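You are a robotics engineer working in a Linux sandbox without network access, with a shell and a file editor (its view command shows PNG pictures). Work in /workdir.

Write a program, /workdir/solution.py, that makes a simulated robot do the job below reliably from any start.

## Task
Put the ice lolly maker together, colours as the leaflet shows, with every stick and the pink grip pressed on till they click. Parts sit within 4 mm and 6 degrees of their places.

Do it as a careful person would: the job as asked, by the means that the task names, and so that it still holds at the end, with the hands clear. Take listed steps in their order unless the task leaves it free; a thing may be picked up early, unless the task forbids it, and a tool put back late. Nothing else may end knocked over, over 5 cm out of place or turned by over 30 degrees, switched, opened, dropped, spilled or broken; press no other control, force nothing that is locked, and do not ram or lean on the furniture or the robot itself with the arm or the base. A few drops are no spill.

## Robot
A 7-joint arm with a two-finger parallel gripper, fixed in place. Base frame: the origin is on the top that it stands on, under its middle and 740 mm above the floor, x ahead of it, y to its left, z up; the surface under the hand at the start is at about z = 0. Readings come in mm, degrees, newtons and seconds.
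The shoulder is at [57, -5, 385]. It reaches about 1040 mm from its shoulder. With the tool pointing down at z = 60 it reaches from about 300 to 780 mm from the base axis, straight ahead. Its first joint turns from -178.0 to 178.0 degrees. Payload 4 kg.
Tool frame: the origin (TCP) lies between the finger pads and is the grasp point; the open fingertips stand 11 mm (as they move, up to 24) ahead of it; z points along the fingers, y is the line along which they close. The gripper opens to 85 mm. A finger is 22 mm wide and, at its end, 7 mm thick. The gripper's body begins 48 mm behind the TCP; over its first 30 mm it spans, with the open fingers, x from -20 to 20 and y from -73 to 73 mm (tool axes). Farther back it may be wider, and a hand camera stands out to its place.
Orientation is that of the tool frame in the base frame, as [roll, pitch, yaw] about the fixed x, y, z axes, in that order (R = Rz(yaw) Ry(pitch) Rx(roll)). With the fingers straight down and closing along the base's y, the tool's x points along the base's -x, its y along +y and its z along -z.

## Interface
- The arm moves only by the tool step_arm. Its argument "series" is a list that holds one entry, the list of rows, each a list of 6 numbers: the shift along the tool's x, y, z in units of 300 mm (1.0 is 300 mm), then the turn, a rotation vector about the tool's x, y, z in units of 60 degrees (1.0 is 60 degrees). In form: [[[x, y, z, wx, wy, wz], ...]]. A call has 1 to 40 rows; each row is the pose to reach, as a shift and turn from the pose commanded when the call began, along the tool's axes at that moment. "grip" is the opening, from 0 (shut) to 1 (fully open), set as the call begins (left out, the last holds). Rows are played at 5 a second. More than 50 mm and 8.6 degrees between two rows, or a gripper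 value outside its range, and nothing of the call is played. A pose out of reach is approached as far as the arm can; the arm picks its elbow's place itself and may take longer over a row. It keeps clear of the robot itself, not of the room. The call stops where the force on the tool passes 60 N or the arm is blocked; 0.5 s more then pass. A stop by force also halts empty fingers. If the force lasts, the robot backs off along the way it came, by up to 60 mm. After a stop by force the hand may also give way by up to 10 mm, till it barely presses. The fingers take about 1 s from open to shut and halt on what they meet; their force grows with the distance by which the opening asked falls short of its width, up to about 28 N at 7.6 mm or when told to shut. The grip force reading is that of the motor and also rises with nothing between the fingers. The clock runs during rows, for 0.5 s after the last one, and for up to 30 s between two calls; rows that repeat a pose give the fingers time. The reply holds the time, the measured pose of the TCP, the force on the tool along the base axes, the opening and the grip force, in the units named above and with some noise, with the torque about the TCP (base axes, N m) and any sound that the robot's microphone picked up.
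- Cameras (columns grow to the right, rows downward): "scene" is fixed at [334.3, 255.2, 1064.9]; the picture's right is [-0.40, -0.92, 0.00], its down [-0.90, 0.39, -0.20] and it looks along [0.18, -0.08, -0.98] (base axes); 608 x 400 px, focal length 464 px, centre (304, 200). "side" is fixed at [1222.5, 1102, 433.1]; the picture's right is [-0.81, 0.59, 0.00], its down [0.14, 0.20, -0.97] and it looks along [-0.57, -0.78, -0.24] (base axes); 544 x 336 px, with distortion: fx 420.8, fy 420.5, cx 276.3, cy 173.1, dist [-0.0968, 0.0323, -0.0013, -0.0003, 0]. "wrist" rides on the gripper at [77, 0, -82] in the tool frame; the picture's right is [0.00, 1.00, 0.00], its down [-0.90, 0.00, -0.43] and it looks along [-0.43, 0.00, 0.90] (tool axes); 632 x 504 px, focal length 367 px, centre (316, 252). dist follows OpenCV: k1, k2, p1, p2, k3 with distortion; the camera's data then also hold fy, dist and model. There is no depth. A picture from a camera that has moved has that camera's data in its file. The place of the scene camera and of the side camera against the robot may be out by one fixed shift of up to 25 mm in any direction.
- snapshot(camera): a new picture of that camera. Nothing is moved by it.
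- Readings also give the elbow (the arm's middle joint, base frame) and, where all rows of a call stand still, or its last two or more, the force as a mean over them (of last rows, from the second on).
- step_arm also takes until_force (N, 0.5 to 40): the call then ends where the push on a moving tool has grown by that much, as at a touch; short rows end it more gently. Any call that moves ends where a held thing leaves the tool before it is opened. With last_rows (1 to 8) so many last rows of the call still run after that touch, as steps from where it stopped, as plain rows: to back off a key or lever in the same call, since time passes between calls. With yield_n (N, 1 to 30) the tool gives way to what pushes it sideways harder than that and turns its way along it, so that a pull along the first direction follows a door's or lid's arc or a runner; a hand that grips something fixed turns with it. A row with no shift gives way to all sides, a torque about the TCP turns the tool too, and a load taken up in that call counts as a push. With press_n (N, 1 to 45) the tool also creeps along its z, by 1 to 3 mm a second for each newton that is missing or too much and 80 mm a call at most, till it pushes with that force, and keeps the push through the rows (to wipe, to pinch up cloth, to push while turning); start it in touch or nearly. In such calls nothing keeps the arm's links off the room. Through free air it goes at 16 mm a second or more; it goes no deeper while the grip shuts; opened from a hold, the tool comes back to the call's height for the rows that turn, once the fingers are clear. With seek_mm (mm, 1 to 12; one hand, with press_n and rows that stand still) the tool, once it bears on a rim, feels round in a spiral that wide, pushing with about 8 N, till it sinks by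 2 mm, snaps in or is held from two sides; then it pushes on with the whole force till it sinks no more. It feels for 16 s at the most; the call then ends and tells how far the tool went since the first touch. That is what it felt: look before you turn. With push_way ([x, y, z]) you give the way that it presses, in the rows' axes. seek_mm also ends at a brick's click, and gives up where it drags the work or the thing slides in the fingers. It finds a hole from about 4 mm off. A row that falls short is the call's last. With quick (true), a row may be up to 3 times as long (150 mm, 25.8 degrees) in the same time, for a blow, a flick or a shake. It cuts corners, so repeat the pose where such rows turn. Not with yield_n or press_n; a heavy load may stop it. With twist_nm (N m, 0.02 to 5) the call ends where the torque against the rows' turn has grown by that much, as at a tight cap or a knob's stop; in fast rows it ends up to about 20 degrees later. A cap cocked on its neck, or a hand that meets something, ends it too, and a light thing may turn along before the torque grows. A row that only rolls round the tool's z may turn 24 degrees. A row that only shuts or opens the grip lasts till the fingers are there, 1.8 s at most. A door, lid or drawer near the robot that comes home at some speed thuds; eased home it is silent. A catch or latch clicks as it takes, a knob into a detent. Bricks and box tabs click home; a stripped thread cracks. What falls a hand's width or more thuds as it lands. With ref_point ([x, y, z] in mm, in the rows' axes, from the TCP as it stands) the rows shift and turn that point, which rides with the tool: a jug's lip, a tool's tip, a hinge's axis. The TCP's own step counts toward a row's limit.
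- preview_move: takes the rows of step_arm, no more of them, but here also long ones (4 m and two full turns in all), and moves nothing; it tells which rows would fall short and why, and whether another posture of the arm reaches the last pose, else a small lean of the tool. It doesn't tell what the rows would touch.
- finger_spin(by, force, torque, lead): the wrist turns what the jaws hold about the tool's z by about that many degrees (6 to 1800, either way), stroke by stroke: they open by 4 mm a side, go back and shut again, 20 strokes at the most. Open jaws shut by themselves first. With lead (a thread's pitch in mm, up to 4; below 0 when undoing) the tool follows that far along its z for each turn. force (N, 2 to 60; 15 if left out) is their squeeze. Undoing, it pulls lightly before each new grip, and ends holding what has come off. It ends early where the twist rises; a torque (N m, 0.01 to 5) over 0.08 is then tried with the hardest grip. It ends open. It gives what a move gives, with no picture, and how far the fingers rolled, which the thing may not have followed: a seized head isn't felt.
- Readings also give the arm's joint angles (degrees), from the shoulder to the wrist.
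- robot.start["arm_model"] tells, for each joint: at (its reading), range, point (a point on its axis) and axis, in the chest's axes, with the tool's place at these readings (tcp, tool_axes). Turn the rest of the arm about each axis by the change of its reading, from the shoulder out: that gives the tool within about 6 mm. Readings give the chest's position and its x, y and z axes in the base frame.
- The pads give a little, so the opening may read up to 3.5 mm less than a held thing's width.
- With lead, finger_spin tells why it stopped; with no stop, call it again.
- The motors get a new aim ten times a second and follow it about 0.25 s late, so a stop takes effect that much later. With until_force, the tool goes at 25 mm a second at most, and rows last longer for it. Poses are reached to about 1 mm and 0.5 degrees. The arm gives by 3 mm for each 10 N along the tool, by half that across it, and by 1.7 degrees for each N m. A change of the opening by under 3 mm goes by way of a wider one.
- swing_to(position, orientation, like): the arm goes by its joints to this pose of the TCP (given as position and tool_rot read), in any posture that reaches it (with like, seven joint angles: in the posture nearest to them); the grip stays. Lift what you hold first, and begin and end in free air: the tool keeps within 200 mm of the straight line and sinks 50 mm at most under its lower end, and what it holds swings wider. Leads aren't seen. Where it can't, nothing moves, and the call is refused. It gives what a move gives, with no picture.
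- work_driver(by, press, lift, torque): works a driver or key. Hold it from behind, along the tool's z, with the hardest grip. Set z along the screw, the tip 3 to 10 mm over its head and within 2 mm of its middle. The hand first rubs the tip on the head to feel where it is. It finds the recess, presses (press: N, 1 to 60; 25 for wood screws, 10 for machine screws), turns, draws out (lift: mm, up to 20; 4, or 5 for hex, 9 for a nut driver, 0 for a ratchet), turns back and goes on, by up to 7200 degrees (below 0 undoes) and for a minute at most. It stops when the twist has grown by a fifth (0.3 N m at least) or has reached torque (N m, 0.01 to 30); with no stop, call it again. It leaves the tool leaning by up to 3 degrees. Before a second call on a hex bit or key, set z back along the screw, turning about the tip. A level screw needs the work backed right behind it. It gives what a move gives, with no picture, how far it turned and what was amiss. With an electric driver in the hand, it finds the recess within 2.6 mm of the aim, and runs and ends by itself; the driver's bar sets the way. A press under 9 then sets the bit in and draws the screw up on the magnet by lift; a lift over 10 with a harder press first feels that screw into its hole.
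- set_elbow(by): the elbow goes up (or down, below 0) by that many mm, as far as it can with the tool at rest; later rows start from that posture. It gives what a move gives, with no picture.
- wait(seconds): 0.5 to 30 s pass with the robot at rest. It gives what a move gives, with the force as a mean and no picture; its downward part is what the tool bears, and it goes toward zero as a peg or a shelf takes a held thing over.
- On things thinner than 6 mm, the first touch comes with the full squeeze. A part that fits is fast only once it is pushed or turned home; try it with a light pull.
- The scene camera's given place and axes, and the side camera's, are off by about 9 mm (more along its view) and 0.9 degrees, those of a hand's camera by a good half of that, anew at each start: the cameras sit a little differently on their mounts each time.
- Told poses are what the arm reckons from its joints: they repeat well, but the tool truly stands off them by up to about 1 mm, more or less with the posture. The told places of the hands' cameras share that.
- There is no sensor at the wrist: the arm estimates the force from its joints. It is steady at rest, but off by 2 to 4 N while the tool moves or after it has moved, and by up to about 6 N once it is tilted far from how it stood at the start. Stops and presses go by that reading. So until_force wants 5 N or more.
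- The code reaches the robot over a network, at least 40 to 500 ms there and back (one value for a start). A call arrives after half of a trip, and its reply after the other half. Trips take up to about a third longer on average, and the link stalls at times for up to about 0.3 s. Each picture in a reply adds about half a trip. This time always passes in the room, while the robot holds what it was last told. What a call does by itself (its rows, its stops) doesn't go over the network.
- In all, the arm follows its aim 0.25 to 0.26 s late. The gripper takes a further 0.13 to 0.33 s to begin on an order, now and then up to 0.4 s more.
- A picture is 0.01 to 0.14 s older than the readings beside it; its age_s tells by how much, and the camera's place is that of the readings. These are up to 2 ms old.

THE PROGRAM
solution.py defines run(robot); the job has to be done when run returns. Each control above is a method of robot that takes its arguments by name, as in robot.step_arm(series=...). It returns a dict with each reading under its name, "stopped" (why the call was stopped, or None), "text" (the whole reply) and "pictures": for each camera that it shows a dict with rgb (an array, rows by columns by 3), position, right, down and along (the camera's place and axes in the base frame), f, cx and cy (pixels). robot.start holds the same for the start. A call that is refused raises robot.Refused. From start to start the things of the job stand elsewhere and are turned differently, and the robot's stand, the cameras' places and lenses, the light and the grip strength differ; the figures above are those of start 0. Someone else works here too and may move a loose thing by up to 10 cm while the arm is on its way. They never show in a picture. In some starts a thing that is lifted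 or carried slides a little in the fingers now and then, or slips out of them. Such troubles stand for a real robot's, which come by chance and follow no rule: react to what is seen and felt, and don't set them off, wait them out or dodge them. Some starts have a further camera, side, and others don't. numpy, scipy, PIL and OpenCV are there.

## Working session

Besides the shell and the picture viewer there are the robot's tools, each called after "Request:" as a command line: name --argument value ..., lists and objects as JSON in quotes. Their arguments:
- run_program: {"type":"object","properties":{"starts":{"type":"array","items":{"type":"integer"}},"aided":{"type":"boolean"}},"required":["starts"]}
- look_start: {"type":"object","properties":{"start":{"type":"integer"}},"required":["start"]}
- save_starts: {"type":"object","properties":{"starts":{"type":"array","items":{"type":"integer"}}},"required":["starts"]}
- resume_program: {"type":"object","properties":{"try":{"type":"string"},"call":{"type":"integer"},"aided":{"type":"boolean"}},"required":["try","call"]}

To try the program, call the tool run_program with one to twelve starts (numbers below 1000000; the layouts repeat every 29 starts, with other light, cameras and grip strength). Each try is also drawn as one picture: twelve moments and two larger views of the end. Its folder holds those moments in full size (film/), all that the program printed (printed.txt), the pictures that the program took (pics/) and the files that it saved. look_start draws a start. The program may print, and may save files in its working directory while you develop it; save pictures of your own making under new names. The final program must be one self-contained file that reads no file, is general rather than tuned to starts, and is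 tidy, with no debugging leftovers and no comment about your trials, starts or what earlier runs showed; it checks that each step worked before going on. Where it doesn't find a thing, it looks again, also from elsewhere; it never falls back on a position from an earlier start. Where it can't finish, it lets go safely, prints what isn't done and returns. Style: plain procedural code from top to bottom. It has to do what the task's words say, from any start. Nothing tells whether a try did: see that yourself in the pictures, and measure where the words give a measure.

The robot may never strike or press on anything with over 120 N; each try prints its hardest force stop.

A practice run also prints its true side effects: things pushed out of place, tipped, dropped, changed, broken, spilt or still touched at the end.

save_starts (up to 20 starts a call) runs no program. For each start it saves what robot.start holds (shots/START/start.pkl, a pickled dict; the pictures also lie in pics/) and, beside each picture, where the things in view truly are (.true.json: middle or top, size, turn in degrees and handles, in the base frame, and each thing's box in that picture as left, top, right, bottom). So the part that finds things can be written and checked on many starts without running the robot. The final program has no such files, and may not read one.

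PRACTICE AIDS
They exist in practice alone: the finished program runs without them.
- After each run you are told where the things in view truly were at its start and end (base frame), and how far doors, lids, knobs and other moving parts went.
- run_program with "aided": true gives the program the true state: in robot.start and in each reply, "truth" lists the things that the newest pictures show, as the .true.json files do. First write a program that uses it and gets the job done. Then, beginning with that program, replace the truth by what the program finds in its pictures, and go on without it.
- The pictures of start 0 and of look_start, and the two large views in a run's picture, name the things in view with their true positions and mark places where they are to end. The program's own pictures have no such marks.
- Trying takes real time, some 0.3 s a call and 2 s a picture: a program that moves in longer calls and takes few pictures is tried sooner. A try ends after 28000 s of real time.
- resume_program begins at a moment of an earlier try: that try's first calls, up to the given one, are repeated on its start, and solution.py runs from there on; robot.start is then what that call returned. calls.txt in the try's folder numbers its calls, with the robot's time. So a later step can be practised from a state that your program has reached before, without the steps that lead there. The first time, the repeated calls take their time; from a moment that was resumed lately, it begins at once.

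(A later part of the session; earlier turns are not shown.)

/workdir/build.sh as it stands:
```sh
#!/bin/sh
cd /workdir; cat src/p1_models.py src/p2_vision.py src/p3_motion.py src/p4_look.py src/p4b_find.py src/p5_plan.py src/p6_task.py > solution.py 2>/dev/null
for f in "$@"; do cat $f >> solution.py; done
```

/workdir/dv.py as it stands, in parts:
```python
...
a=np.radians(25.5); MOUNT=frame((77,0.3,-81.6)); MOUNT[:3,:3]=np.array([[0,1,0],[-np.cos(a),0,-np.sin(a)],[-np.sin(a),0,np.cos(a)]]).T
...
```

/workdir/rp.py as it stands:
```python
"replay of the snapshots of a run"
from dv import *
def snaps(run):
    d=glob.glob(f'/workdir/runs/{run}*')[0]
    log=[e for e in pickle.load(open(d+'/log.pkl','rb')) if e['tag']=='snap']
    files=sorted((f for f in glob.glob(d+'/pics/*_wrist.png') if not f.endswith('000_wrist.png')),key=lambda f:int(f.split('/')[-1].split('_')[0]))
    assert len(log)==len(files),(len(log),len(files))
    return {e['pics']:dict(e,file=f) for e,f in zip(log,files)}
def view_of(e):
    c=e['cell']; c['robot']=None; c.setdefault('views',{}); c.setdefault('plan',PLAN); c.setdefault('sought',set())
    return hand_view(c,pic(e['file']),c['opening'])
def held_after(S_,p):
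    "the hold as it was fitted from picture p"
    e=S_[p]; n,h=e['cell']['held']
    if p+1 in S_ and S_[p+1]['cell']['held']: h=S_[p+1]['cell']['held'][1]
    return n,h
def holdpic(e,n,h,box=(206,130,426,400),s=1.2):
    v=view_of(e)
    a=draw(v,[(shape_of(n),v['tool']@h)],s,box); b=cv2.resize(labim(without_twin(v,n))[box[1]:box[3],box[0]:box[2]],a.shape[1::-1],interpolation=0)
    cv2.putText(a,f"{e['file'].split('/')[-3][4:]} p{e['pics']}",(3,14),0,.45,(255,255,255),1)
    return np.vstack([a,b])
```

Request:
run_program --starts '[87,88,89,92,95,96,97,101,102,104,106,107]' --aided true

```text
start 87: the program ran to its end; ended at 785 s after 358 calls; force stops 0; side effects: none; picture: runs/022_start87/film.png
truly, at the start (base frame, mm): pale blue deck plate middle [779.0, 348.0, 33.0], turned -45.0 degrees; red lolly mould middle [502.0, -10.0, 60.0], turned -121.0 degrees; orange lolly mould middle [636.0, 325.0, 60.0], turned -45.0 degrees; yellow lolly mould middle [704.0, 166.0, 60.0], turned -45.0 degrees; green lolly mould middle [693.0, 269.0, 60.0], turned -45.0 degrees; blue lolly mould middle [750.0, 212.0, 60.0], turned -45.0 degrees; purple lolly mould middle [623.0, 132.0, 60.0], turned -77.0 degrees; red lolly stick middle [556.0, 48.0, 36.0], turned 74.0 degrees; orange lolly stick middle [460.0, -64.0, 74.0], turned -135.0 degrees; yellow lolly stick middle [361.0, 35.0, 74.0], turned -135.0 degrees; green lolly stick middle [369.0, -176.0, 36.0], turned -133.0 degrees; blue lolly stick middle [301.0, -25.0, 74.0], turned -135.0 degrees; purple lolly stick middle [410.0, -14.0, 74.0], turned -135.0 degrees; pink carrying grip middle [307.0, -205.0, 48.0], turned 179.0 degrees; white lolly stand middle [488.0, 156.0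, 82.0], turned -135.0 degrees; walnut drying board middle [527.0, 117.0, 40.0], turned -135.0 degrees
truly, at the end (base frame, mm): pale blue deck plate middle [489.0, 156.0, 105.0], turned -135.0 degrees; red lolly mould middle [566.0, 173.0, 68.0], turned 46.0 degrees; orange lolly mould middle [521.0, 126.0, 68.0], turned 45.0 degrees; yellow lolly mould middle [473.0, 79.0, 68.0], turned -134.0 degrees; green lolly mould middle [504.0, 233.0, 68.0], turned 46.0 degrees; blue lolly mould middle [458.0, 186.0, 68.0], turned -134.0 degrees; purple lolly mould middle [412.0, 140.0, 68.0], turned -135.0 degrees; red lolly stick middle [566.0, 173.0, 102.0], turned 46.0 degrees; orange lolly stick middle [521.0, 127.0, 102.0], turned 46.0 degrees; yellow lolly stick middle [474.0, 80.0, 102.0], turned -134.0 degrees; green lolly stick middle [504.0, 233.0, 102.0], turned 45.0 degrees; blue lolly stick middle [458.0, 186.0, 102.0], turned -134.0 degrees; purple lolly stick middle [413.0, 140.0, 101.0], turned 46.0 degrees; pink carrying grip middle [489.0, 156.0, 146.0], turned -135.0 degrees; walnut drying board middle [527.0, 117.0, 40.0], turned -135.0 degrees; white lolly stand middle [489.0, 156.0, 82.0], turned -135.0 degrees
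The lolly maker is put together.
t 784.7 real 1270 cpu 80

start 88: the program ran to its end; ended at 1080 s after 486 calls; force stops 0; side effects: none; picture: runs/022_start88/film.png
truly, at the start (base frame, mm): pale blue deck plate middle [314.0, -785.0, 33.0], turned 43.0 degrees; red lolly mould middle [280.0, -590.0, 60.0], turned -135.0 degrees; orange lolly mould middle [121.0, -661.0, 60.0], turned 67.0 degrees; yellow lolly mould middle [166.0, -704.0, 60.0], turned -135.0 degrees; green lolly mould middle [269.0, -693.0, 60.0], turned -135.0 degrees; blue lolly mould middle [212.0, -749.0, 60.0], turned -135.0 degrees; purple lolly mould middle [223.0, -647.0, 60.0], turned -135.0 degrees; red lolly stick middle [-74.0, -350.0, 74.0], turned 135.0 degrees; orange lolly stick middle [-22.0, -553.0, 36.0], turned 55.0 degrees; yellow lolly stick middle [91.0, -334.0, 36.0], turned -124.0 degrees; green lolly stick middle [-73.0, -212.0, 36.0], turned 162.0 degrees; blue lolly stick middle [73.0, -604.0, 36.0], turned 84.0 degrees; purple lolly stick middle [7.0, -507.0, 34.0], turned 120.0 degrees; pink carrying grip middle [-179.0, -308.0, 48.0], turned -83.0 degrees; white lolly stand middle [156.0, -488.0, 82.0], turned 135.0 degrees; walnut drying board middle [117.0, -527.0, 40.0], turned 135.0 degrees
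truly, at the end (base frame, mm): pale blue deck plate middle [156.0, -487.0, 105.0], turned -44.0 degrees; red lolly mould middle [174.0, -563.0, 68.0], turned 136.0 degrees; orange lolly mould middle [126.0, -517.0, 68.0], turned 136.0 degrees; yellow lolly mould middle [78.0, -472.0, 68.0], turned 136.0 degrees; green lolly mould middle [234.0, -501.0, 68.0], turned -44.0 degrees; blue lolly mould middle [186.0, -455.0, 68.0], turned 136.0 degrees; purple lolly mould middle [139.0, -410.0, 68.0], turned -44.0 degrees; red lolly stick middle [175.0, -563.0, 102.0], turned -44.0 degrees; orange lolly stick middle [127.0, -518.0, 102.0], turned -43.0 degrees; yellow lolly stick middle [78.0, -472.0, 103.0], turned -44.0 degrees; green lolly stick middle [234.0, -501.0, 102.0], turned -45.0 degrees; blue lolly stick middle [186.0, -455.0, 102.0], turned -46.0 degrees; purple lolly stick middle [139.0, -410.0, 102.0], turned -45.0 degrees; pink carrying grip middle [156.0, -487.0, 146.0], turned 135.0 degrees; white lolly stand middle [156.0, -487.0, 82.0], turned 135.0 degrees; walnut drying board middle [117.0, -527.0, 40.0], turned 135.0 degrees
yellow mould: the hand stopped as it came down
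yellow mould: the yellow mould has slipped out of the fingers
purple stick: the purple stick has slipped out of the fingers
The lolly maker is put together.
t 1079.3 real 1833 cpu 119

start 89: the program ran to its end; ended at 1022 s after 470 calls; force stops 0; side effects: none; picture: runs/022_start89/film.png
truly, at the start (base frame, mm): pale blue deck plate middle [779.0, 348.0, 33.0], turned -45.0 degrees; red lolly mould middle [590.0, 279.0, 60.0], turned -45.0 degrees; orange lolly mould middle [636.0, 325.0, 60.0], turned -45.0 degrees; yellow lolly mould middle [704.0, 166.0, 60.0], turned -45.0 degrees; green lolly mould middle [611.0, 35.0, 60.0], turned -146.0 degrees; blue lolly mould middle [644.0, 124.0, 60.0], turned 85.0 degrees; purple lolly mould middle [647.0, 223.0, 60.0], turned -45.0 degrees; red lolly stick middle [578.0, 87.0, 36.0], turned 21.0 degrees; orange lolly stick middle [460.0, -64.0, 74.0], turned -135.0 degrees; yellow lolly stick middle [361.0, 35.0, 74.0], turned -135.0 degrees; green lolly stick middle [313.0, -154.0, 36.0], turned 139.0 degrees; blue lolly stick middle [222.0, -107.0, 36.0], turned -15.0 degrees; purple lolly stick middle [362.0, -180.0, 36.0], turned -179.0 degrees; pink carrying grip middle [267.0, 10.0, 48.0], turned -142.0 degrees; white lolly stand middle [488.0, 155.0, 82.0], turned -135.0 degrees; walnut drying board middle [527.0, 117.0, 40.0], turned -135.0 degrees
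truly, at the end (base frame, mm): pale blue deck plate middle [488.0, 154.0, 105.0], turned 45.0 degrees; red lolly mould middle [565.0, 171.0, 68.0], turned 44.0 degrees; orange lolly mould middle [519.0, 123.0, 68.0], turned 45.0 degrees; yellow lolly mould middle [471.0, 77.0, 68.0], turned -135.0 degrees; green lolly mould middle [505.0, 232.0, 68.0], turned 45.0 degrees; blue lolly mould middle [458.0, 184.0, 68.0], turned -135.0 degrees; purple lolly mould middle [410.0, 138.0, 68.0], turned 46.0 degrees; red lolly stick middle [565.0, 172.0, 102.0], turned 43.0 degrees; orange lolly stick middle [519.0, 123.0, 101.0], turned 46.0 degrees; yellow lolly stick middle [470.0, 77.0, 102.0], turned -135.0 degrees; green lolly stick middle [504.0, 232.0, 102.0], turned 44.0 degrees; blue lolly stick middle [458.0, 184.0, 102.0], turned 45.0 degrees; purple lolly stick middle [411.0, 138.0, 102.0], turned 45.0 degrees; pink carrying grip middle [488.0, 155.0, 146.0], turned -135.0 degrees; white lolly stand middle [488.0, 155.0, 82.0], turned -135.0 degrees; walnut drying board middle [527.0, 117.0, 40.0], turned -135.0 degrees
green stick: the green stick isn't where it was
pink grip: the pink grip doesn't go in
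pink grip: the pink grip doesn't go in
pink grip: the pink grip doesn't go in
The lolly maker is put together.
t 1021.9 real 1774 cpu 130

start 92: the program ran to its end; ended at 754 s after 373 calls; force stops 0; side effects: none; picture: runs/022_start92/film.png
truly, at the start (base frame, mm): pale blue deck plate middle [709.0, 277.0, 33.0], turned -45.0 degrees; red lolly mould middle [520.0, 208.0, 60.0], turned -45.0 degrees; orange lolly mould middle [467.0, -23.0, 60.0], turned -58.0 degrees; yellow lolly mould middle [548.0, 313.0, 60.0], turned 35.0 degrees; green lolly mould middle [622.0, 198.0, 60.0], turned -45.0 degrees; blue lolly mould middle [611.0, 35.0, 60.0], turned -61.0 degrees; purple lolly mould middle [535.0, 62.0, 60.0], turned -149.0 degrees; red lolly stick middle [225.0, -278.0, 36.0], turned 147.0 degrees; orange lolly stick middle [389.0, -134.0, 74.0], turned -135.0 degrees; yellow lolly stick middle [230.0, -207.0, 36.0], turned -41.0 degrees; green lolly stick middle [170.0, -131.0, 36.0], turned 122.0 degrees; blue lolly stick middle [230.0, -96.0, 74.0], turned -135.0 degrees; purple lolly stick middle [339.0, -85.0, 74.0], turned -135.0 degrees; pink carrying grip middle [300.0, -257.0, 48.0], turned 125.0 degrees; lolly leaflet middle [620.0, -204.0, 133.0], turned -128.0 degrees; walnut drying board middle [456.0, 46.0, 40.0], turned -135.0 degrees
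truly, at the end (base frame, mm): pale blue deck plate middle [418.0, 84.0, 105.0], turned -135.0 degrees; red lolly mould middle [495.0, 100.0, 68.0], turned -135.0 degrees; orange lolly mould middle [448.0, 54.0, 68.0], turned -135.0 degrees; yellow lolly mould middle [402.0, 6.0, 68.0], turned -135.0 degrees; green lolly mould middle [433.0, 161.0, 68.0], turned 45.0 degrees; blue lolly mould middle [387.0, 114.0, 68.0], turned -134.0 degrees; purple lolly mould middle [340.0, 67.0, 68.0], turned -135.0 degrees; red lolly stick middle [495.0, 99.0, 102.0], turned -134.0 degrees; orange lolly stick middle [448.0, 54.0, 102.0], turned -135.0 degrees; yellow lolly stick middle [402.0, 5.0, 102.0], turned -135.0 degrees; green lolly stick middle [434.0, 162.0, 102.0], turned 45.0 degrees; blue lolly stick middle [387.0, 114.0, 101.0], turned -135.0 degrees; purple lolly stick middle [340.0, 67.0, 101.0], turned -135.0 degrees; pink carrying grip middle [418.0, 84.0, 146.0], turned 45.0 degrees; white lolly stand middle [418.0, 84.0, 82.0], turned -135.0 degrees; walnut drying board middle [456.0, 46.0, 40.0], turned -135.0 degrees
The lolly maker is put together.
t 754.3 real 1267 cpu 98

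start 95: the program ran to its end; ended at 990 s after 438 calls; force stops 0; side effects: none; picture: runs/022_start95/film.png
truly, at the start (base frame, mm): pale blue deck plate middle [218.0, 214.0, 33.0], turned 45.0 degrees; red lolly mould middle [286.0, 25.0, 60.0], turned 45.0 degrees; orange lolly mould middle [240.0, 71.0, 60.0], turned 45.0 degrees; yellow lolly mould middle [400.0, 138.0, 60.0], turned 45.0 degrees; green lolly mould middle [297.0, 127.0, 60.0], turned 45.0 degrees; blue lolly mould middle [354.0, 184.0, 60.0], turned 45.0 degrees; purple lolly mould middle [343.0, 81.0, 60.0], turned 45.0 degrees; red lolly stick middle [640.0, -216.0, 74.0], turned -45.0 degrees; orange lolly stick middle [518.0, 58.0, 36.0], turned 48.0 degrees; yellow lolly stick middle [664.0, -322.0, 36.0], turned -9.0 degrees; green lolly stick middle [563.0, -69.0, 34.0], turned -51.0 degrees; blue lolly stick middle [607.0, 34.0, 28.0], turned 118.0 degrees; purple lolly stick middle [421.0, 76.0, 36.0], turned 61.0 degrees; pink carrying grip middle [785.0, -235.0, 48.0], turned 9.0 degrees; lolly leaflet middle [639.0, 182.0, 133.0], turned -53.0 degrees; walnut drying board middle [449.0, -39.0, 40.0], turned -45.0 degrees
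truly, at the end (base frame, mm): pale blue deck plate middle [412.0, -78.0, 105.0], turned -45.0 degrees; red lolly mould middle [396.0, -1.0, 68.0], turned -45.0 degrees; orange lolly mould middle [442.0, -47.0, 68.0], turned -45.0 degrees; yellow lolly mould middle [490.0, -95.0, 68.0], turned -45.0 degrees; green lolly mould middle [334.0, -62.0, 68.0], turned -45.0 degrees; blue lolly mould middle [382.0, -109.0, 68.0], turned 134.0 degrees; purple lolly mould middle [429.0, -155.0, 68.0], turned -45.0 degrees; red lolly stick middle [396.0, -1.0, 102.0], turned -44.0 degrees; orange lolly stick middle [442.0, -47.0, 102.0], turned 135.0 degrees; yellow lolly stick middle [490.0, -95.0, 102.0], turned -45.0 degrees; green lolly stick middle [334.0, -63.0, 102.0], turned 135.0 degrees; blue lolly stick middle [382.0, -109.0, 102.0], turned -49.0 degrees; purple lolly stick middle [429.0, -155.0, 101.0], turned -45.0 degrees; pink carrying grip middle [411.0, -78.0, 146.0], turned 136.0 degrees; white lolly stand middle [411.0, -78.0, 82.0], turned -45.0 degrees; walnut drying board middle [449.0, -39.0, 40.0], turned -45.0 degrees
The lolly maker is put together.
t 989.8 real 1629 cpu 116

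start 96: the program ran to its end; ended at 1004 s after 471 calls; force stops 0; side effects: none; picture: runs/022_start96/film.png
truly, at the start (base frame, mm): pale blue deck plate middle [779.0, 348.0, 33.0], turned -45.0 degrees; red lolly mould middle [590.0, 279.0, 60.0], turned -45.0 degrees; orange lolly mould middle [636.0, 325.0, 60.0], turned -45.0 degrees; yellow lolly mould middle [686.0, 124.0, 60.0], turned 148.0 degrees; green lolly mould middle [693.0, 269.0, 60.0], turned -45.0 degrees; blue lolly mould middle [750.0, 212.0, 60.0], turned -45.0 degrees; purple lolly mould middle [511.0, 1.0, 60.0], turned 23.0 degrees; red lolly stick middle [230.0, -56.0, 36.0], turned -100.0 degrees; orange lolly stick middle [558.0, 64.0, 36.0], turned -61.0 degrees; yellow lolly stick middle [640.0, 95.0, 36.0], turned -171.0 degrees; green lolly stick middle [330.0, -155.0, 36.0], turned -14.0 degrees; blue lolly stick middle [258.0, -132.0, 36.0], turned 52.0 degrees; purple lolly stick middle [410.0, -14.0, 74.0], turned -135.0 degrees; pink carrying grip middle [303.0, -219.0, 48.0], turned 124.0 degrees; white lolly stand middle [488.0, 155.0, 82.0], turned -135.0 degrees; walnut drying board middle [527.0, 117.0, 40.0], turned -135.0 degrees
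truly, at the end (base frame, mm): pale blue deck plate middle [487.0, 155.0, 105.0], turned -135.0 degrees; red lolly mould middle [564.0, 171.0, 68.0], turned 45.0 degrees; orange lolly mould middle [517.0, 125.0, 68.0], turned -135.0 degrees; yellow lolly mould middle [470.0, 78.0, 68.0], turned -135.0 degrees; green lolly mould middle [504.0, 231.0, 68.0], turned 45.0 degrees; blue lolly mould middle [457.0, 184.0, 68.0], turned -135.0 degrees; purple lolly mould middle [410.0, 138.0, 68.0], turned 45.0 degrees; red lolly stick middle [564.0, 172.0, 102.0], turned -135.0 degrees; orange lolly stick middle [518.0, 125.0, 102.0], turned -134.0 degrees; yellow lolly stick middle [470.0, 78.0, 102.0], turned -133.0 degrees; green lolly stick middle [505.0, 232.0, 101.0], turned 45.0 degrees; blue lolly stick middle [458.0, 185.0, 101.0], turned 45.0 degrees; purple lolly stick middle [410.0, 138.0, 101.0], turned 45.0 degrees; pink carrying grip middle [488.0, 155.0, 146.0], turned -135.0 degrees; white lolly stand middle [488.0, 155.0, 82.0], turned -135.0 degrees; walnut drying board middle [527.0, 117.0, 40.0], turned -135.0 degrees
The lolly maker is put together.
t 1004.3 real 1675 cpu 127

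start 97: the program ran to its end; ended at 1062 s after 452 calls; force stops 0; side effects: none; picture: runs/022_start97/film.png
truly, at the start (base frame, mm): pale blue deck plate middle [103.0, 305.0, 33.0], turned 90.0 degrees; red lolly mould middle [458.0, 350.0, 60.0], turned -121.0 degrees; orange lolly mould middle [389.0, 347.0, 60.0], turned -25.0 degrees; yellow lolly mould middle [285.0, 380.0, 60.0], turned 90.0 degrees; green lolly mould middle [220.0, 300.0, 60.0], turned 90.0 degrees; blue lolly mould middle [220.0, 380.0, 60.0], turned 90.0 degrees; purple lolly mould middle [535.0, 383.0, 60.0], turned 5.0 degrees; red lolly stick middle [809.0, 230.0, 36.0], turned -5.0 degrees; orange lolly stick middle [620.0, 370.0, 74.0], turned 0.0 degrees; yellow lolly stick middle [620.0, 230.0, 74.0], turned 0.0 degrees; green lolly stick middle [773.0, 402.0, 36.0], turned 10.0 degrees; blue lolly stick middle [705.0, 230.0, 74.0], turned 0.0 degrees; purple lolly stick middle [695.0, 162.0, 36.0], turned -84.0 degrees; pink carrying grip middle [813.0, 318.0, 48.0], turned -74.0 degrees; white lolly stand middle [445.0, 235.0, 82.0], turned 0.0 degrees; walnut drying board middle [445.0, 290.0, 40.0], turned 0.0 degrees
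truly, at the end (base frame, mm): pale blue deck plate middle [446.0, 236.0, 105.0], turned 0.0 degrees; red lolly mould middle [381.0, 279.0, 68.0], turned -180.0 degrees; orange lolly mould middle [446.0, 279.0, 68.0], turned -180.0 degrees; yellow lolly mould middle [513.0, 279.0, 68.0], turned 0.0 degrees; green lolly mould middle [380.0, 192.0, 68.0], turned 180.0 degrees; blue lolly mould middle [446.0, 193.0, 68.0], turned -180.0 degrees; purple lolly mould middle [513.0, 193.0, 68.0], turned 0.0 degrees; red lolly stick middle [380.0, 279.0, 102.0], turned 0.0 degrees; orange lolly stick middle [446.0, 279.0, 102.0], turned 0.0 degrees; yellow lolly stick middle [513.0, 279.0, 102.0], turned 0.0 degrees; green lolly stick middle [380.0, 192.0, 101.0], turned 0.0 degrees; blue lolly stick middle [447.0, 193.0, 101.0], turned 0.0 degrees; purple lolly stick middle [513.0, 193.0, 101.0], turned -180.0 degrees; pink carrying grip middle [446.0, 235.0, 146.0], turned 0.0 degrees; white lolly stand middle [446.0, 235.0, 82.0], turned 0.0 degrees; walnut drying board middle [445.0, 290.0, 40.0], turned 0.0 degrees
green mould: the green mould has slipped out of the fingers
green stick: the green stick has slipped out of the fingers
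The lolly maker is put together.
t 1061.5 real 1738 cpu 130

start 101: the program ran to its end; ended at 1114 s after 494 calls; force stops 0; side effects: none; picture: runs/022_start101/film.png
truly, at the start (base frame, mm): pale blue deck plate middle [305.0, 797.0, 33.0], turned 0.0 degrees; red lolly mould middle [220.0, 615.0, 60.0], turned 0.0 degrees; orange lolly mould middle [220.0, 680.0, 60.0], turned 0.0 degrees; yellow lolly mould middle [380.0, 615.0, 60.0], turned 0.0 degrees; green lolly mould middle [300.0, 680.0, 60.0], turned 0.0 degrees; blue lolly mould middle [380.0, 680.0, 60.0], turned 0.0 degrees; purple lolly mould middle [349.0, 334.0, 60.0], turned -7.0 degrees; red lolly stick middle [300.0, 195.0, 74.0], turned -90.0 degrees; orange lolly stick middle [388.0, 557.0, 36.0], turned -108.0 degrees; yellow lolly stick middle [316.0, 41.0, 38.0], turned 11.0 degrees; green lolly stick middle [444.0, 326.0, 18.0], turned -86.0 degrees; blue lolly stick middle [350.0, 433.0, 36.0], turned -144.0 degrees; purple lolly stick middle [426.0, 114.0, 38.0], turned 71.0 degrees; pink carrying grip middle [228.0, 84.0, 48.0], turned 3.0 degrees; white lolly stand middle [235.0, 455.0, 82.0], turned -90.0 degrees; walnut drying board middle [290.0, 455.0, 40.0], turned -90.0 degrees
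truly, at the end (base frame, mm): pale blue deck plate middle [236.0, 456.0, 105.0], turned 90.0 degrees; red lolly mould middle [280.0, 521.0, 68.0], turned 90.0 degrees; orange lolly mould middle [280.0, 455.0, 68.0], turned 90.0 degrees; yellow lolly mould middle [279.0, 389.0, 68.0], turned 90.0 degrees; green lolly mould middle [194.0, 522.0, 68.0], turned 90.0 degrees; blue lolly mould middle [194.0, 455.0, 68.0], turned -90.0 degrees; purple lolly mould middle [194.0, 390.0, 68.0], turned 90.0 degrees; red lolly stick middle [280.0, 521.0, 102.0], turned -90.0 degrees; orange lolly stick middle [280.0, 456.0, 102.0], turned -90.0 degrees; yellow lolly stick middle [279.0, 390.0, 102.0], turned 90.0 degrees; green lolly stick middle [194.0, 523.0, 102.0], turned -90.0 degrees; blue lolly stick middle [194.0, 456.0, 101.0], turned 90.0 degrees; purple lolly stick middle [194.0, 390.0, 101.0], turned 90.0 degrees; pink carrying grip middle [236.0, 455.0, 146.0], turned 90.0 degrees; white lolly stand middle [236.0, 455.0, 82.0], turned -90.0 degrees; walnut drying board middle [290.0, 455.0, 40.0], turned -90.0 degrees
orange mould: the arm stopped on its way
orange mould: the orange mould has slipped out of the fingers
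yellow stick: the yellow stick isn't where it was
The lolly maker is put together.
t 1113.5 real 1811 cpu 99

start 102: the program ran to its end; ended at 898 s after 411 calls; force stops 0; side effects: none; picture: runs/022_start102/film.png
truly, at the start (base frame, mm): pale blue deck plate middle [744.0, 313.0, 33.0], turned -45.0 degrees; red lolly mould middle [624.0, 101.0, 60.0], turned 132.0 degrees; orange lolly mould middle [601.0, 290.0, 60.0], turned -45.0 degrees; yellow lolly mould middle [668.0, 131.0, 60.0], turned -45.0 degrees; green lolly mould middle [658.0, 233.0, 60.0], turned -45.0 degrees; blue lolly mould middle [714.0, 177.0, 60.0], turned -45.0 degrees; purple lolly mould middle [612.0, 187.0, 60.0], turned -45.0 degrees; red lolly stick middle [298.0, -255.0, 36.0], turned 106.0 degrees; orange lolly stick middle [480.0, -46.0, 36.0], turned 141.0 degrees; yellow lolly stick middle [554.0, 37.0, 36.0], turned -142.0 degrees; green lolly stick middle [364.0, -159.0, 74.0], turned -135.0 degrees; blue lolly stick middle [220.0, -94.0, 36.0], turned 137.0 degrees; purple lolly stick middle [514.0, -216.0, 16.0], turned -23.0 degrees; pink carrying grip middle [213.0, -196.0, 48.0], turned 162.0 degrees; white lolly stand middle [453.0, 120.0, 82.0], turned -135.0 degrees; walnut drying board middle [491.0, 81.0, 40.0], turned -135.0 degrees
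truly, at the end (base frame, mm): pale blue deck plate middle [453.0, 122.0, 105.0], turned -135.0 degrees; red lolly mould middle [529.0, 139.0, 68.0], turned 46.0 degrees; orange lolly mould middle [484.0, 92.0, 68.0], turned 46.0 degrees; yellow lolly mould middle [438.0, 45.0, 68.0], turned 46.0 degrees; green lolly mould middle [468.0, 200.0, 68.0], turned 45.0 degrees; blue lolly mould middle [422.0, 152.0, 68.0], turned 46.0 degrees; purple lolly mould middle [376.0, 106.0, 68.0], turned 46.0 degrees; red lolly stick middle [529.0, 140.0, 102.0], turned 46.0 degrees; orange lolly stick middle [484.0, 93.0, 102.0], turned -134.0 degrees; yellow lolly stick middle [439.0, 45.0, 102.0], turned -134.0 degrees; green lolly stick middle [468.0, 200.0, 102.0], turned 46.0 degrees; blue lolly stick middle [422.0, 153.0, 102.0], turned 45.0 degrees; purple lolly stick middle [375.0, 105.0, 101.0], turned 45.0 degrees; pink carrying grip middle [453.0, 121.0, 146.0], turned -135.0 degrees; white lolly stand middle [453.0, 121.0, 82.0], turned -135.0 degrees; walnut drying board middle [491.0, 81.0, 40.0], turned -135.0 degrees
The lolly maker is put together.
t 897.9 real 1518 cpu 110

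start 104: the program ran to its end; ended at 946 s after 432 calls; force stops 0; side effects: none; picture: runs/022_start104/film.png
truly, at the start (base frame, mm): pale blue deck plate middle [305.0, 197.0, 33.0], turned 0.0 degrees; red lolly mould middle [220.0, 15.0, 60.0], turned 0.0 degrees; orange lolly mould middle [220.0, 80.0, 60.0], turned 0.0 degrees; yellow lolly mould middle [380.0, 15.0, 60.0], turned 0.0 degrees; green lolly mould middle [300.0, 80.0, 60.0], turned 0.0 degrees; blue lolly mould middle [167.0, 38.0, 60.0], turned -88.0 degrees; purple lolly mould middle [348.0, -123.0, 60.0], turned -63.0 degrees; red lolly stick middle [358.0, -221.0, 36.0], turned -132.0 degrees; orange lolly stick middle [370.0, -320.0, 74.0], turned -90.0 degrees; yellow lolly stick middle [408.0, -517.0, 36.0], turned -76.0 degrees; green lolly stick middle [370.0, -405.0, 74.0], turned -90.0 degrees; blue lolly stick middle [73.0, -447.0, 28.0], turned 164.0 degrees; purple lolly stick middle [203.0, -469.0, 36.0], turned 145.0 degrees; pink carrying grip middle [332.0, -482.0, 48.0], turned 78.0 degrees; lolly leaflet middle [580.0, -186.0, 133.0], turned -96.0 degrees; walnut drying board middle [290.0, -145.0, 40.0], turned -90.0 degrees
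truly, at the end (base frame, mm): pale blue deck plate middle [235.0, -143.0, 105.0], turned -90.0 degrees; red lolly mould middle [277.0, -77.0, 68.0], turned -90.0 degrees; orange lolly mould middle [277.0, -144.0, 68.0], turned -90.0 degrees; yellow lolly mould middle [277.0, -208.0, 68.0], turned -90.0 degrees; green lolly mould middle [191.0, -77.0, 68.0], turned -90.0 degrees; blue lolly mould middle [191.0, -144.0, 68.0], turned 90.0 degrees; purple lolly mould middle [192.0, -209.0, 68.0], turned -90.0 degrees; red lolly stick middle [277.0, -77.0, 102.0], turned -90.0 degrees; orange lolly stick middle [277.0, -145.0, 102.0], turned 90.0 degrees; yellow lolly stick middle [277.0, -209.0, 102.0], turned -90.0 degrees; green lolly stick middle [191.0, -77.0, 102.0], turned -89.0 degrees; blue lolly stick middle [191.0, -145.0, 103.0], turned -90.0 degrees; purple lolly stick middle [192.0, -210.0, 101.0], turned 90.0 degrees; pink carrying grip middle [235.0, -144.0, 146.0], turned 90.0 degrees; white lolly stand middle [235.0, -144.0, 82.0], turned -90.0 degrees; walnut drying board middle [290.0, -145.0, 40.0], turned -90.0 degrees
The lolly maker is put together.
t 945.2 real 1520 cpu 86

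start 106: the program ran to its end; ended at 935 s after 415 calls; force stops 0; side effects: none; picture: runs/022_start106/film.png
truly, at the start (base frame, mm): pale blue deck plate middle [103.0, 305.0, 33.0], turned 90.0 degrees; red lolly mould middle [392.0, 337.0, 60.0], turned 10.0 degrees; orange lolly mould middle [220.0, 220.0, 60.0], turned 90.0 degrees; yellow lolly mould middle [465.0, 358.0, 60.0], turned -170.0 degrees; green lolly mould middle [340.0, 409.0, 60.0], turned -21.0 degrees; blue lolly mould middle [220.0, 380.0, 60.0], turned 90.0 degrees; purple lolly mould middle [285.0, 300.0, 60.0], turned 90.0 degrees; red lolly stick middle [809.0, 217.0, 36.0], turned 167.0 degrees; orange lolly stick middle [620.0, 370.0, 74.0], turned 0.0 degrees; yellow lolly stick middle [673.0, 173.0, 36.0], turned 101.0 degrees; green lolly stick middle [783.0, 424.0, 38.0], turned 178.0 degrees; blue lolly stick middle [705.0, 230.0, 74.0], turned 0.0 degrees; purple lolly stick middle [620.0, 300.0, 74.0], turned 0.0 degrees; pink carrying grip middle [805.0, 338.0, 48.0], turned -2.0 degrees; lolly leaflet middle [372.0, 566.0, 133.0], turned 4.0 degrees; white lolly stand middle [445.0, 235.0, 82.0], turned 0.0 degrees
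truly, at the end (base frame, mm): pale blue deck plate middle [446.0, 236.0, 105.0], turned -180.0 degrees; red lolly mould middle [381.0, 280.0, 68.0], turned -180.0 degrees; orange lolly mould middle [447.0, 279.0, 68.0], turned 0.0 degrees; yellow lolly mould middle [511.0, 280.0, 68.0], turned -180.0 degrees; green lolly mould middle [381.0, 194.0, 68.0], turned -180.0 degrees; blue lolly mould middle [446.0, 194.0, 68.0], turned -180.0 degrees; purple lolly mould middle [513.0, 193.0, 68.0], turned 0.0 degrees; red lolly stick middle [380.0, 280.0, 102.0], turned 0.0 degrees; orange lolly stick middle [447.0, 279.0, 102.0], turned -180.0 degrees; yellow lolly stick middle [512.0, 280.0, 102.0], turned 0.0 degrees; green lolly stick middle [381.0, 194.0, 101.0], turned 2.0 degrees; blue lolly stick middle [447.0, 194.0, 101.0], turned 0.0 degrees; purple lolly stick middle [513.0, 193.0, 101.0], turned 2.0 degrees; pink carrying grip middle [446.0, 236.0, 146.0], turned 180.0 degrees; lolly leaflet middle [372.0, 566.0, 133.0], turned 4.0 degrees; white lolly stand middle [446.0, 236.0, 82.0], turned 0.0 degrees
The lolly maker is put together.
t 934.6 real 1514 cpu 89

start 107: the program ran to its end; ended at 1058 s after 477 calls; force stops 0; side effects: none; picture: runs/022_start107/film.png
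truly, at the start (base frame, mm): pale blue deck plate middle [779.0, 348.0, 33.0], turned -45.0 degrees; red lolly mould middle [590.0, 279.0, 60.0], turned -45.0 degrees; orange lolly mould middle [599.0, 364.0, 60.0], turned -135.0 degrees; yellow lolly mould middle [704.0, 166.0, 60.0], turned -45.0 degrees; green lolly mould middle [641.0, 158.0, 60.0], turned 130.0 degrees; blue lolly mould middle [750.0, 212.0, 60.0], turned -45.0 degrees; purple lolly mould middle [498.0, 23.0, 60.0], turned -151.0 degrees; red lolly stick middle [195.0, -132.0, 38.0], turned -39.0 degrees; orange lolly stick middle [332.0, 71.0, 42.0], turned 48.0 degrees; yellow lolly stick middle [568.0, -27.0, 38.0], turned 46.0 degrees; green lolly stick middle [346.0, -184.0, 36.0], turned -146.0 degrees; blue lolly stick middle [266.0, -116.0, 48.0], turned 162.0 degrees; purple lolly stick middle [606.0, 98.0, 36.0], turned 161.0 degrees; pink carrying grip middle [250.0, 6.0, 48.0], turned 78.0 degrees; lolly leaflet middle [701.0, -117.0, 133.0], turned -132.0 degrees; walnut drying board middle [527.0, 117.0, 40.0], turned -135.0 degrees
truly, at the end (base frame, mm): pale blue deck plate middle [487.0, 156.0, 105.0], turned 45.0 degrees; red lolly mould middle [563.0, 173.0, 68.0], turned 45.0 degrees; orange lolly mould middle [516.0, 126.0, 68.0], turned -135.0 degrees; yellow lolly mould middle [470.0, 79.0, 68.0], turned -135.0 degrees; green lolly mould middle [503.0, 234.0, 68.0], turned -135.0 degrees; blue lolly mould middle [455.0, 186.0, 68.0], turned 45.0 degrees; purple lolly mould middle [409.0, 140.0, 68.0], turned -135.0 degrees; red lolly stick middle [564.0, 173.0, 102.0], turned 46.0 degrees; orange lolly stick middle [517.0, 126.0, 102.0], turned -135.0 degrees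; yellow lolly stick middle [470.0, 78.0, 102.0], turned 45.0 degrees; green lolly stick middle [503.0, 234.0, 102.0], turned 46.0 degrees; blue lolly stick middle [455.0, 186.0, 101.0], turned 45.0 degrees; purple lolly stick middle [409.0, 139.0, 101.0], turned 45.0 degrees; pink carrying grip middle [487.0, 156.0, 146.0], turned 45.0 degrees; white lolly stand middle [487.0, 156.0, 82.0], turned -135.0 degrees; walnut drying board middle [527.0, 117.0, 40.0], turned -135.0 degrees
orange stick: the orange stick isn't where it was
The lolly maker is put together.
t 1057.5 real 1740 cpu 111
```

```bash
cd /workdir; cp -r src src_022; cat lg.sh; grep -h "plan \[\|plan None" runs/022*/log.txt | cut -c1-120 | awk '{$1="";$2="";$3="";print}' | sort | uniq -c; grep -n -B6 -A10 "hand stopped as it came" runs/022_start88/log.txt | cut -c1-190 | head -40; echo; tail -42 runs/022_start89/log.txt | cut -c1-190
```

```text
#!/bin/sh
# lg.sh run from to : compact log between two sim times
awk -v a=${2:-0} -v b=${3:-99999} '{t=substr($0,2,5)+0} t>=a && t<=b' runs/$1/log.txt | grep -v "TROUBLE in \(insert\|deliver\|pick\)\|release force" | sed 's/; the commanded pos[a-z ]*//; s/the force on the tool changed by as much as was asked/FORCE/; s/\.0\([],]\)/\1/g; s/, /,/g; s/  */ /g' | cut -c1-170
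     12    p7] plan ['red', 'orange', 'yellow', 'green', 'blue', 'purple']
28-[  185 c81 p19]  SEATED orange mould
29-[  185 c81 p19] PICK yellow mould tilt 0 w27.7 lean 0 skew 0 world 0 gap 18 cost 1.1 slide 0 
30-[  198 c85 p20]   follow yellow mould True [0.1, 0.1] 4 [129.0, 4.0] err [1.8, 1.3, 1.4] dtilt 0.1
31-[  211 c92 p21]   hold yellow mould op 27.5 merit 0.82 [-0.3, 0.4, -0.2, -0.3, -0.0, 0.1] [67.0, 49.0] err [1.1, 0.9, 1.4] dtilt 0.3
32-[  211 c92 p21]  insert 1.1
33-[  219 c94 p21]    ! step_arm stopped in row 3: the held thing left the tool; the commanded pose is now the measured one []  [0.2, 0.3, -0.5]
34:[  219 c94 p21]  TROUBLE in travel the hand stopped as it came down
35:[  219 c94 p21]  TROUBLE in insert the hand stopped as it came down
36:[  219 c94 p21]  TROUBLE in deliver the hand stopped as it came down
37-[  222 c96 p21]  SEARCH yellow mould
38-[  228 c100 p23]   examine yellow mould True err [1.5, -0.4, 0.5] dtilt 1.4
39-[  228 c100 p23]  found yellow mould tilt 1 [66.0, -12.0, 83.0] off [0.0, 1.0] err [1.5, -0.4, 0.5] dtilt 1.4
40-[  228 c100 p23]  SEATED yellow mould
41-[  228 c100 p23] PICK green mould tilt 0 w27.7 lean 8 skew 0 world 8 gap 18 cost 1.6 slide 0 
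42-[  236 c103 p24]   follow green mould True [0.0, 0.0] 4 [140.0, 0.0] err [1.3, 1.0, 1.3] dtilt 0.1
43-[  249 c110 p25]   hold green mould op 27.5 merit 0.95 [-0.6, 0.4, 0.0, 0.1, -0.3, -0.1] [77.0, 27.0] err [1.9, 0.7, 1.2] dtilt 0.3
44-[  249 c110 p25]  insert 0.5
45-[  258 c114 p26]   hold green mould op 27.5 merit 0.88 [0.2, 0.0, 2.8, -0.1, -1.0, 0.1] [58.0, 42.0] err [0.4, 1.4, 2.6] dtilt 0.1
46-[  258 c114 p26]   follow pale deck True [0.0, 0.1] 4 [343.0, 5.0] err [0.5, -0.4, 1.0] dtilt 0.4

[  844 c387 p75]   hold pink grip op 72.0 merit 0.81 [0.1, 0.2, -0.1, -0.0, -0.2, -0.1] [119.0, 59.0] err [-3.6, 3.3, 6.5] dtilt -18.8
[  844 c387 p75]   follow pale deck True [0.3, 0.2] 4 [329.0, 40.0] err [-0.3, -1.0, 0.6] dtilt 0.1
[  848 c389 p75]    ! step_arm stopped in row 9: the force on the tool changed by as much as was asked; the commanded pos []  [1.4, -1.4, 1.8]
[  849 c390 p75]  TROUBLE in insert the pink grip doesn't go in
[  849 c390 p75]  TROUBLE in deliver the pink grip doesn't go in
[  851 c391 p75]  insert 0.3
[  854 c395 p76]   hold pink grip op 72.0 merit 0.82 [0.0, 0.4, -0.0, -0.1, 0.0, -0.0] [119.0, 60.0] err [-2.4, 4.6, 6.5] dtilt -17.6
[  854 c395 p76]   follow pale deck True [0.0, 0.0] 4 [254.0, 32.0] err [-0.3, -1.0, 0.6] dtilt 0.1
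[  864 c398 p76]    ! step_arm stopped in row 21: the force on the tool changed by as much as was asked; the commanded po []  [3.5, 0.2, 1.3]
[  881 c399 p76]    SEEK ['the tool went since the first touch: [-1.3, -5.7, -0.3]']
[  881 c399 p76]   release force [0.6, 1.77, 8.8]
[  885 c403 p77]   rest pink grip tilt 4 [16.9, 4.4] 1 err [-3.0, 2.7, 4.4] dtilt -17.1
[  885 c403 p77] PICK pink grip tilt 4 w18.2 lean 0 skew 0 world 4 gap 18 cost 1.9 slide 0 
[  896 c406 p78]   follow pink grip True [1.4, 6.9] 1 [151.0, 66.0] err [-2.6, 4.1, 4.2] dtilt -14.7
[  906 c413 p79]   hold pink grip op 18.8 merit 0.78 [-0.7, 1.4, 3.1, -2.1, -0.9, 0.3] [100.0, 36.0] err [-2.2, 2.5, 0.4] dtilt -10.8
[  906 c413 p79]  insert 0.5
[  923 c418 p80]   hold pink grip op 18.8 merit 0.84 [0.0, 0.0, -0.0, 0.0, 0.0, 0.0] [100.0, 36.0] err [1.8, -2.6, 0.5] dtilt -10.9
[  923 c418 p80]   follow pale deck True [2.7, 0.2] 1 [458.0, 92.0] err [0.3, -0.4, 0.5] dtilt 0.2
[  927 c420 p80]    ! step_arm stopped in row 6: the force on the tool changed by as much as was asked; the commanded pos []  [1.8, 1.0, 2.6]
[  928 c421 p80]  TROUBLE in insert the pink grip doesn't go in
[  928 c421 p80]  TROUBLE in deliver the pink grip doesn't go in
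[  929 c422 p80]  insert 0.5
[  932 c426 p81]   hold pink grip op 18.8 merit 0.85 [-0.1, 0.0, 0.1, 0.2, -0.2, -0.1] [98.0, 35.0] err [2.6, -2.6, 0.3] dtilt -9.6
[  932 c426 p81]   follow pale deck True [0.1, 0.2] 2 [410.0, 52.0] err [0.2, -0.3, 0.5] dtilt 0.1
[  936 c428 p81]    ! step_arm stopped in row 6: the force on the tool changed by as much as was asked; the commanded pos []  [0.1, 0.8, 2.4]
[  937 c429 p81]  TROUBLE in insert the pink grip doesn't go in
[  937 c429 p81]  TROUBLE in deliver the pink grip doesn't go in
[  938 c430 p81]  set_down 0.8 tilt 0 [389.0, 264.0, 2.0]
[  955 c435 p82]   hold pink grip op 18.8 merit 0.67 [-1.0, -0.1, 0.9, -0.3, 1.0, 0.2] [70.0, 26.0] err [-1.8, 2.7, 0.1] dtilt -9.0
[  965 c438 p82]   release force [0.6, 1.1, 2.2]
[  969 c442 p83]   rest pink grip tilt 5 [524.2, 45.0] 1 err [-1.6, -0.6, 0.5] dtilt 5.0
[  969 c442 p83] PICK pink grip tilt 5 w22.0 lean 8 skew 0 world 3 gap 18 cost 0.8 slide 0 
[  973 c445 p84]   follow pink grip True [1.3, 1.7] 2 [169.0, 24.0] err [-2.7, -0.5, -0.5] dtilt 3.6
[  985 c452 p85]   hold pink grip op 22.0 merit 0.82 [0.3, 0.7, -0.1, -0.2, -3.2, 0.1] [63.0, 21.0] err [-2.1, -0.5, -1.2] dtilt 0.2
[  985 c452 p85]  insert 0.0
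[ 1000 c457 p86]   hold pink grip op 22.0 merit 0.91 [0.0, 0.0, 0.0, 0.0, -0.0, 0.0] [89.0, 0.0] err [0.5, 0.4, -0.3] dtilt -0.8
[ 1000 c457 p86]   follow pale deck True [0.1, 0.0] 3 [142.0, 54.0] err [0.3, -0.3, 0.6] dtilt 0.1
[ 1008 c460 p86]    ! step_arm stopped in row 19: the force on the tool changed by as much as was asked; the commanded po ['heard: snap']  [1.0, 1.8, 2.0]
[ 1008 c460 p86]   release force [1.0, 1.8, 2.0]
[ 1012 c464 p87]   rest pink grip tilt 0 [1.2, 0.2] 1 err [0.1, 0.1, -0.3] dtilt 0.2
[ 1012 c464 p87]  SEATED pink grip
[ 1022 c470 p90] END real 1774 cpu 130
```

```bash
cd /workdir && grep -n "blue stick" -A1 runs/022_start95/log.txt | cut -c1-190 | tail -24; echo; for d in runs/022*; do echo $d snaps $(grep -c snap $d/log.txt) seek $(grep -c SEEK $d/log.txt) press $(grep -c PRESS $d/log.txt) thud $(grep -c thud $d/log.txt) pop $(grep -c pop $d/log.txt) refused $(grep -c REFUSED $d/log.txt) picks $(grep -c PICK $d/log.txt) drag $(grep -c DRAG $d/log.txt) $(grep stock $d/log.txt | cut -d' ' -f4-); done
```

```text
129:[  742 c335 p66] PICK blue stick tilt 111 w10.0 lean 90 skew 0 world 22 gap 18 cost 7.6 slide 0 STAGE
130:[  762 c341 p67]   follow blue stick True [0.8, 0.7] 4 [246.0, 27.0] err [0.3, 0.3, 0.9] dtilt -0.1
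131:[  775 c348 p68]   hold blue stick op 10.1 merit 0.92 [0.0, 0.0, -0.0, 0.0, 0.0, 0.0] [189.0, 10.0] err [0.0, -0.1, 1.4] dtilt 1.1
132-[  775 c348 p68]  set_down 2.0 tilt 110 [228.0, -270.0, 28.0]
133:[  790 c354 p69]   hold blue stick op 10.1 merit 0.96 [-0.3, -0.1, 0.3, -0.3, 0.8, 0.1] [195.0, 5.0] err [1.0, -0.3, 1.3] dtilt 0.4
134-[  797 c357 p69]   release force [-0.3, 1.3, 0.9]
135:[  801 c361 p70]   rest blue stick tilt 110 [298.3, 125.9] 1 err [0.6, -0.1, 1.1] dtilt 0.3
136:[  804 c363 p71]   examine blue stick True err [0.7, 0.8, 0.8] dtilt 0.4
137:[  804 c363 p71] PICK blue stick tilt 110 w12.0 lean 48 skew 0 world 62 gap 18 cost 2.1 slide 0 
138:[  815 c367 p72]   follow blue stick True [0.4, 2.4] 3 [204.0, 22.0] err [0.6, 0.8, 0.5] dtilt 0.4
139:[  828 c374 p73]   hold blue stick op 12.1 merit 0.75 [-0.9, -0.4, -0.5, -0.8, -0.5, -0.1] [101.0, 48.0] err [0.3, -0.2, 1.0] dtilt 0.1
140-[  828 c374 p73]  insert 0.3
141:[  840 c379 p74]   hold blue stick op 12.1 merit 0.87 [-0.3, 0.1, 0.6, -1.6, 0.2, -2.8] [119.0, 14.0] err [0.6, 0.5, 0.9] dtilt 0.6
142-[  840 c379 p74]   follow pale deck True [0.6, 0.2] 4 [250.0, 0.0] err [0.9, 1.0, 0.5] dtilt 0.3
--
145:[  863 c386 p75]   rest blue stick tilt 1 [2.1, 3.3] 1 err [1.3, 0.0, 1.4] dtilt 0.7
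146:[  863 c386 p75]  SEATED blue stick
147-[  863 c386 p75] PICK purple stick tilt 101 w24.3 lean 72 skew 0 world 29 gap 18 cost 3.4 slide 0 

runs/022_start101 snaps 7 seek 0 press 0 thud 0 pop 0 refused 0 picks 21 drag 0 42 c15 p7] stock; missing [] [-1.4, -5.0, 0.6, 0.0, 0.3, 0.1]
runs/022_start102 snaps 7 seek 0 press 0 thud 0 pop 0 refused 0 picks 17 drag 0 34 c15 p7] stock; missing [] [-3.7, 4.0, 9.4, 0.2, 0.0, 0.2]
runs/022_start104 snaps 7 seek 0 press 0 thud 0 pop 0 refused 0 picks 18 drag 0 36 c14 p7] stock; missing [] [-0.5, -0.2, 6.4, 0.1, -0.0, 0.1]
runs/022_start106 snaps 7 seek 0 press 0 thud 0 pop 0 refused 3 picks 17 drag 0 38 c15 p7] stock; missing [] [-1.2, 1.3, 5.3, 0.1, -0.2, -0.3]
runs/022_start107 snaps 7 seek 0 press 0 thud 0 pop 0 refused 0 picks 20 drag 0 50 c17 p7] stock; missing [] [-4.3, -0.7, -4.4, 0.3, 0.1, -0.2]
runs/022_start87 snaps 7 seek 0 press 0 thud 0 pop 0 refused 0 picks 15 drag 0 44 c16 p7] stock; missing [] [-3.7, -8.5, 0.2, 0.5, -0.1, 0.0]
runs/022_start88 snaps 7 seek 3 press 0 thud 0 pop 0 refused 0 picks 20 drag 0 41 c16 p7] stock; missing [] [-1.0, 4.5, 8.2, 0.7, -0.5, -0.0]
runs/022_start89 snaps 7 seek 1 press 0 thud 0 pop 0 refused 0 picks 19 drag 0 36 c15 p7] stock; missing [] [1.8, 0.6, 6.8, -0.2, -0.4, -0.2]
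runs/022_start92 snaps 7 seek 0 press 0 thud 0 pop 0 refused 1 picks 16 drag 0 35 c15 p7] stock; missing [] [5.0, -6.7, 9.0, -0.1, -0.2, -0.2]
runs/022_start95 snaps 7 seek 0 press 0 thud 0 pop 0 refused 0 picks 18 drag 0 49 c16 p7] stock; missing [] [3.3, -1.4, -7.8, -0.2, -0.3, -0.4]
runs/022_start96 snaps 7 seek 0 press 0 thud 0 pop 0 refused 1 picks 19 drag 0 41 c16 p7] stock; missing [] [-3.6, 1.8, -6.7, 0.4, -0.3, 0.4]
runs/022_start97 snaps 7 seek 0 press 0 thud 0 pop 0 refused 0 picks 19 drag 0 39 c15 p7] stock; missing [] [4.4, -0.5, 1.7, -0.7, -0.2, -0.1]
```

```bash
cd /workdir && export OMP_NUM_THREADS=1 OPENBLAS_NUM_THREADS=1 && ./build.sh && ./lg.sh 022_start89 800 845; ./lg.sh 022_start88 0 2000 | grep -B6 -A4 SEEK | cut -c1-150; cat > a_tmp.py <<'E'
from rp import *
S_=snaps('022_start89')
ims=[]
for p in (74,75,79,80,82,85):
    n,h=held_after(S_,p); ims.append(holdpic(S_[p],n,h,box=(206,150,426,400),s=1.2))
cv2.imwrite('v/a.png',np.hstack(ims))
E
python3 a_tmp.py
```

```text
[ 803 c370 p72] rest purple stick tilt 1 [0.6,0.6] 1 err [-0.1,-0.2,1] dtilt 0.5
[ 803 c370 p72] SEATED purple stick
[ 803 c370 p72] PICK pink grip tilt 0 w72.0 lean 64 skew 0 world 64 gap 18 cost 7.8 slide 0 
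[ 817 c375 p73] follow pink grip True [0,0] 4 [220,4] err [0.1,-0.3,1.3] dtilt 0.1
[ 830 c382 p74] hold pink grip op 72.0 merit 0.83 [5,0.7,-5.1,-0.1,18.7,-0] [109,46] err [1.5,-3.5,8.2] dtilt 18.7
[ 830 c382 p74] insert 0.3
[ 844 c387 p75] hold pink grip op 72.0 merit 0.81 [0.1,0.2,-0.1,-0,-0.2,-0.1] [119,59] err [-3.6,3.3,6.5] dtilt -18.8
[ 844 c387 p75] follow pale deck True [0.3,0.2] 4 [329,40] err [-0.3,-1,0.6] dtilt 0.1
[ 610 c277 p57] follow yellow stick True [0.8,1.1] 3 [235,4] err [0.7,-0.5,-0.2] dtilt 0.2
[ 622 c284 p58] hold yellow stick op 11.9 merit 0.86 [-3.1,0.5,6,4.8,3.8,2.5] [167,25] err [-0.3,1.5,-3.9] dtilt 3.9
[ 622 c284 p58] insert 3.7
[ 645 c290 p59] hold yellow stick op 11.9 merit 0.85 [0,0,0,0,-0,-0] [164,22] err [4.3,-2.8,-0.1] dtilt -3.6
[ 645 c290 p59] follow pale deck True [0.2,0.2] 4 [208,6] err [0.9,1,0.8] dtilt 0.0
[ 655 c293 p59] ! step_arm stopped in row 11: FORCE; the commanded po [] [-1.7,-1.8,5.1]
[ 670 c294 p59] SEEK ['the tool went since the first touch: [3.5,-4.9,-5.6]']
[ 670 c294 p59] ! step_arm stopped in row 3: it sank and bears again,or is held from two sides['heard: snap'] [-2.7,-0.1,4]
[ 674 c298 p60] rest yellow stick tilt 2 [8.6,2.1] 1 err [5.3,-4.4,1.2] dtilt -0.9
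[ 674 c298 p60] SEATED yellow stick
[ 674 c298 p60] PICK green stick tilt 102 w52.0 lean 120 skew 0 world 18 gap 18 cost 5.5 slide 0 STAGE
--
[ 732 c326 p66] follow green stick True [0.7,0.2] 3 [284,8] err [1.9,-0.4,0.9] dtilt 0.2
[ 745 c333 p67] hold green stick op 24.1 merit 0.90 [-1.1,0.4,-0.3,-0.1,-0.2,0.1] [200,9] err [1.9,-0.9,0.4] dtilt 0.0
[ 745 c333 p67] insert 1.1
[ 758 c338 p68] hold green stick op 24.1 merit 0.92 [0,-0,-0,-0,-0,-0] [160,49] err [1.6,1.4,0.5] dtilt 0.1
[ 758 c338 p68] follow pale deck True [0,0] 4 [77,69] err [-0.1,0,0.8] dtilt 0.0
[ 768 c341 p68] ! step_arm stopped in row 13: FORCE; the commanded po [] [0.3,-1.9,4.1]
[ 775 c342 p68] SEEK ['the tool went since the first touch: [2.1,4.7,-5.9]']
[ 775 c342 p68] ! step_arm stopped in row 3: it sank and bears again,or is held from two sides['heard: snap'] [-0.8,-2.8,3.8]
[ 779 c346 p69] rest green stick tilt 0 [4.2,0.2] 1 err [0.9,0.3,0.8] dtilt 0.2
[ 779 c346 p69] SEATED green stick
[ 779 c346 p69] PICK blue stick tilt 102 w12.4 lean 120 skew 0 world 18 gap 18 cost 5.2 slide 0 STAGE
--
[ 847 c377 p75] follow blue stick True [0.6,0.7] 3 [283,9] err [1,0.3,0.4] dtilt -0.7
[ 860 c384 p76] hold blue stick op 24.1 merit 0.90 [-1.3,0.4,-0.4,0,0.7,-0] [199,7] err [2.2,-0.2,0.8] dtilt 0.1
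[ 860 c384 p76] insert 1.1
[ 873 c388 p77] hold blue stick op 24.1 merit 0.93 [-0,-0,0,0,0,0] [163,42] err [1.5,1.4,0.5] dtilt 0.1
[ 873 c388 p77] follow pale deck True [0,0] 4 [64,72] err [-0.1,0,0.8] dtilt 0.0
[ 883 c391 p77] ! step_arm stopped in row 13: FORCE; the commanded po [] [-1,-3.6,3.5]
[ 888 c392 p77] SEEK ['the tool went since the first touch: [1.4,3,-5.6]']
[ 888 c392 p77] ! step_arm stopped in row 3: it sank and bears again,or is held from two sides['heard: snap'] [1.1,-2.9,3.6]
[ 891 c396 p78] rest blue stick tilt 0 [1.7,0.8] 1 err [0.3,-0,0.9] dtilt 0.2
[ 891 c396 p78] SEATED blue stick
[ 891 c396 p78] PICK purple stick tilt 89 w12.4 lean 80 skew 12 world 13 gap 18 cost 7.4 slide 0 STAGE
```

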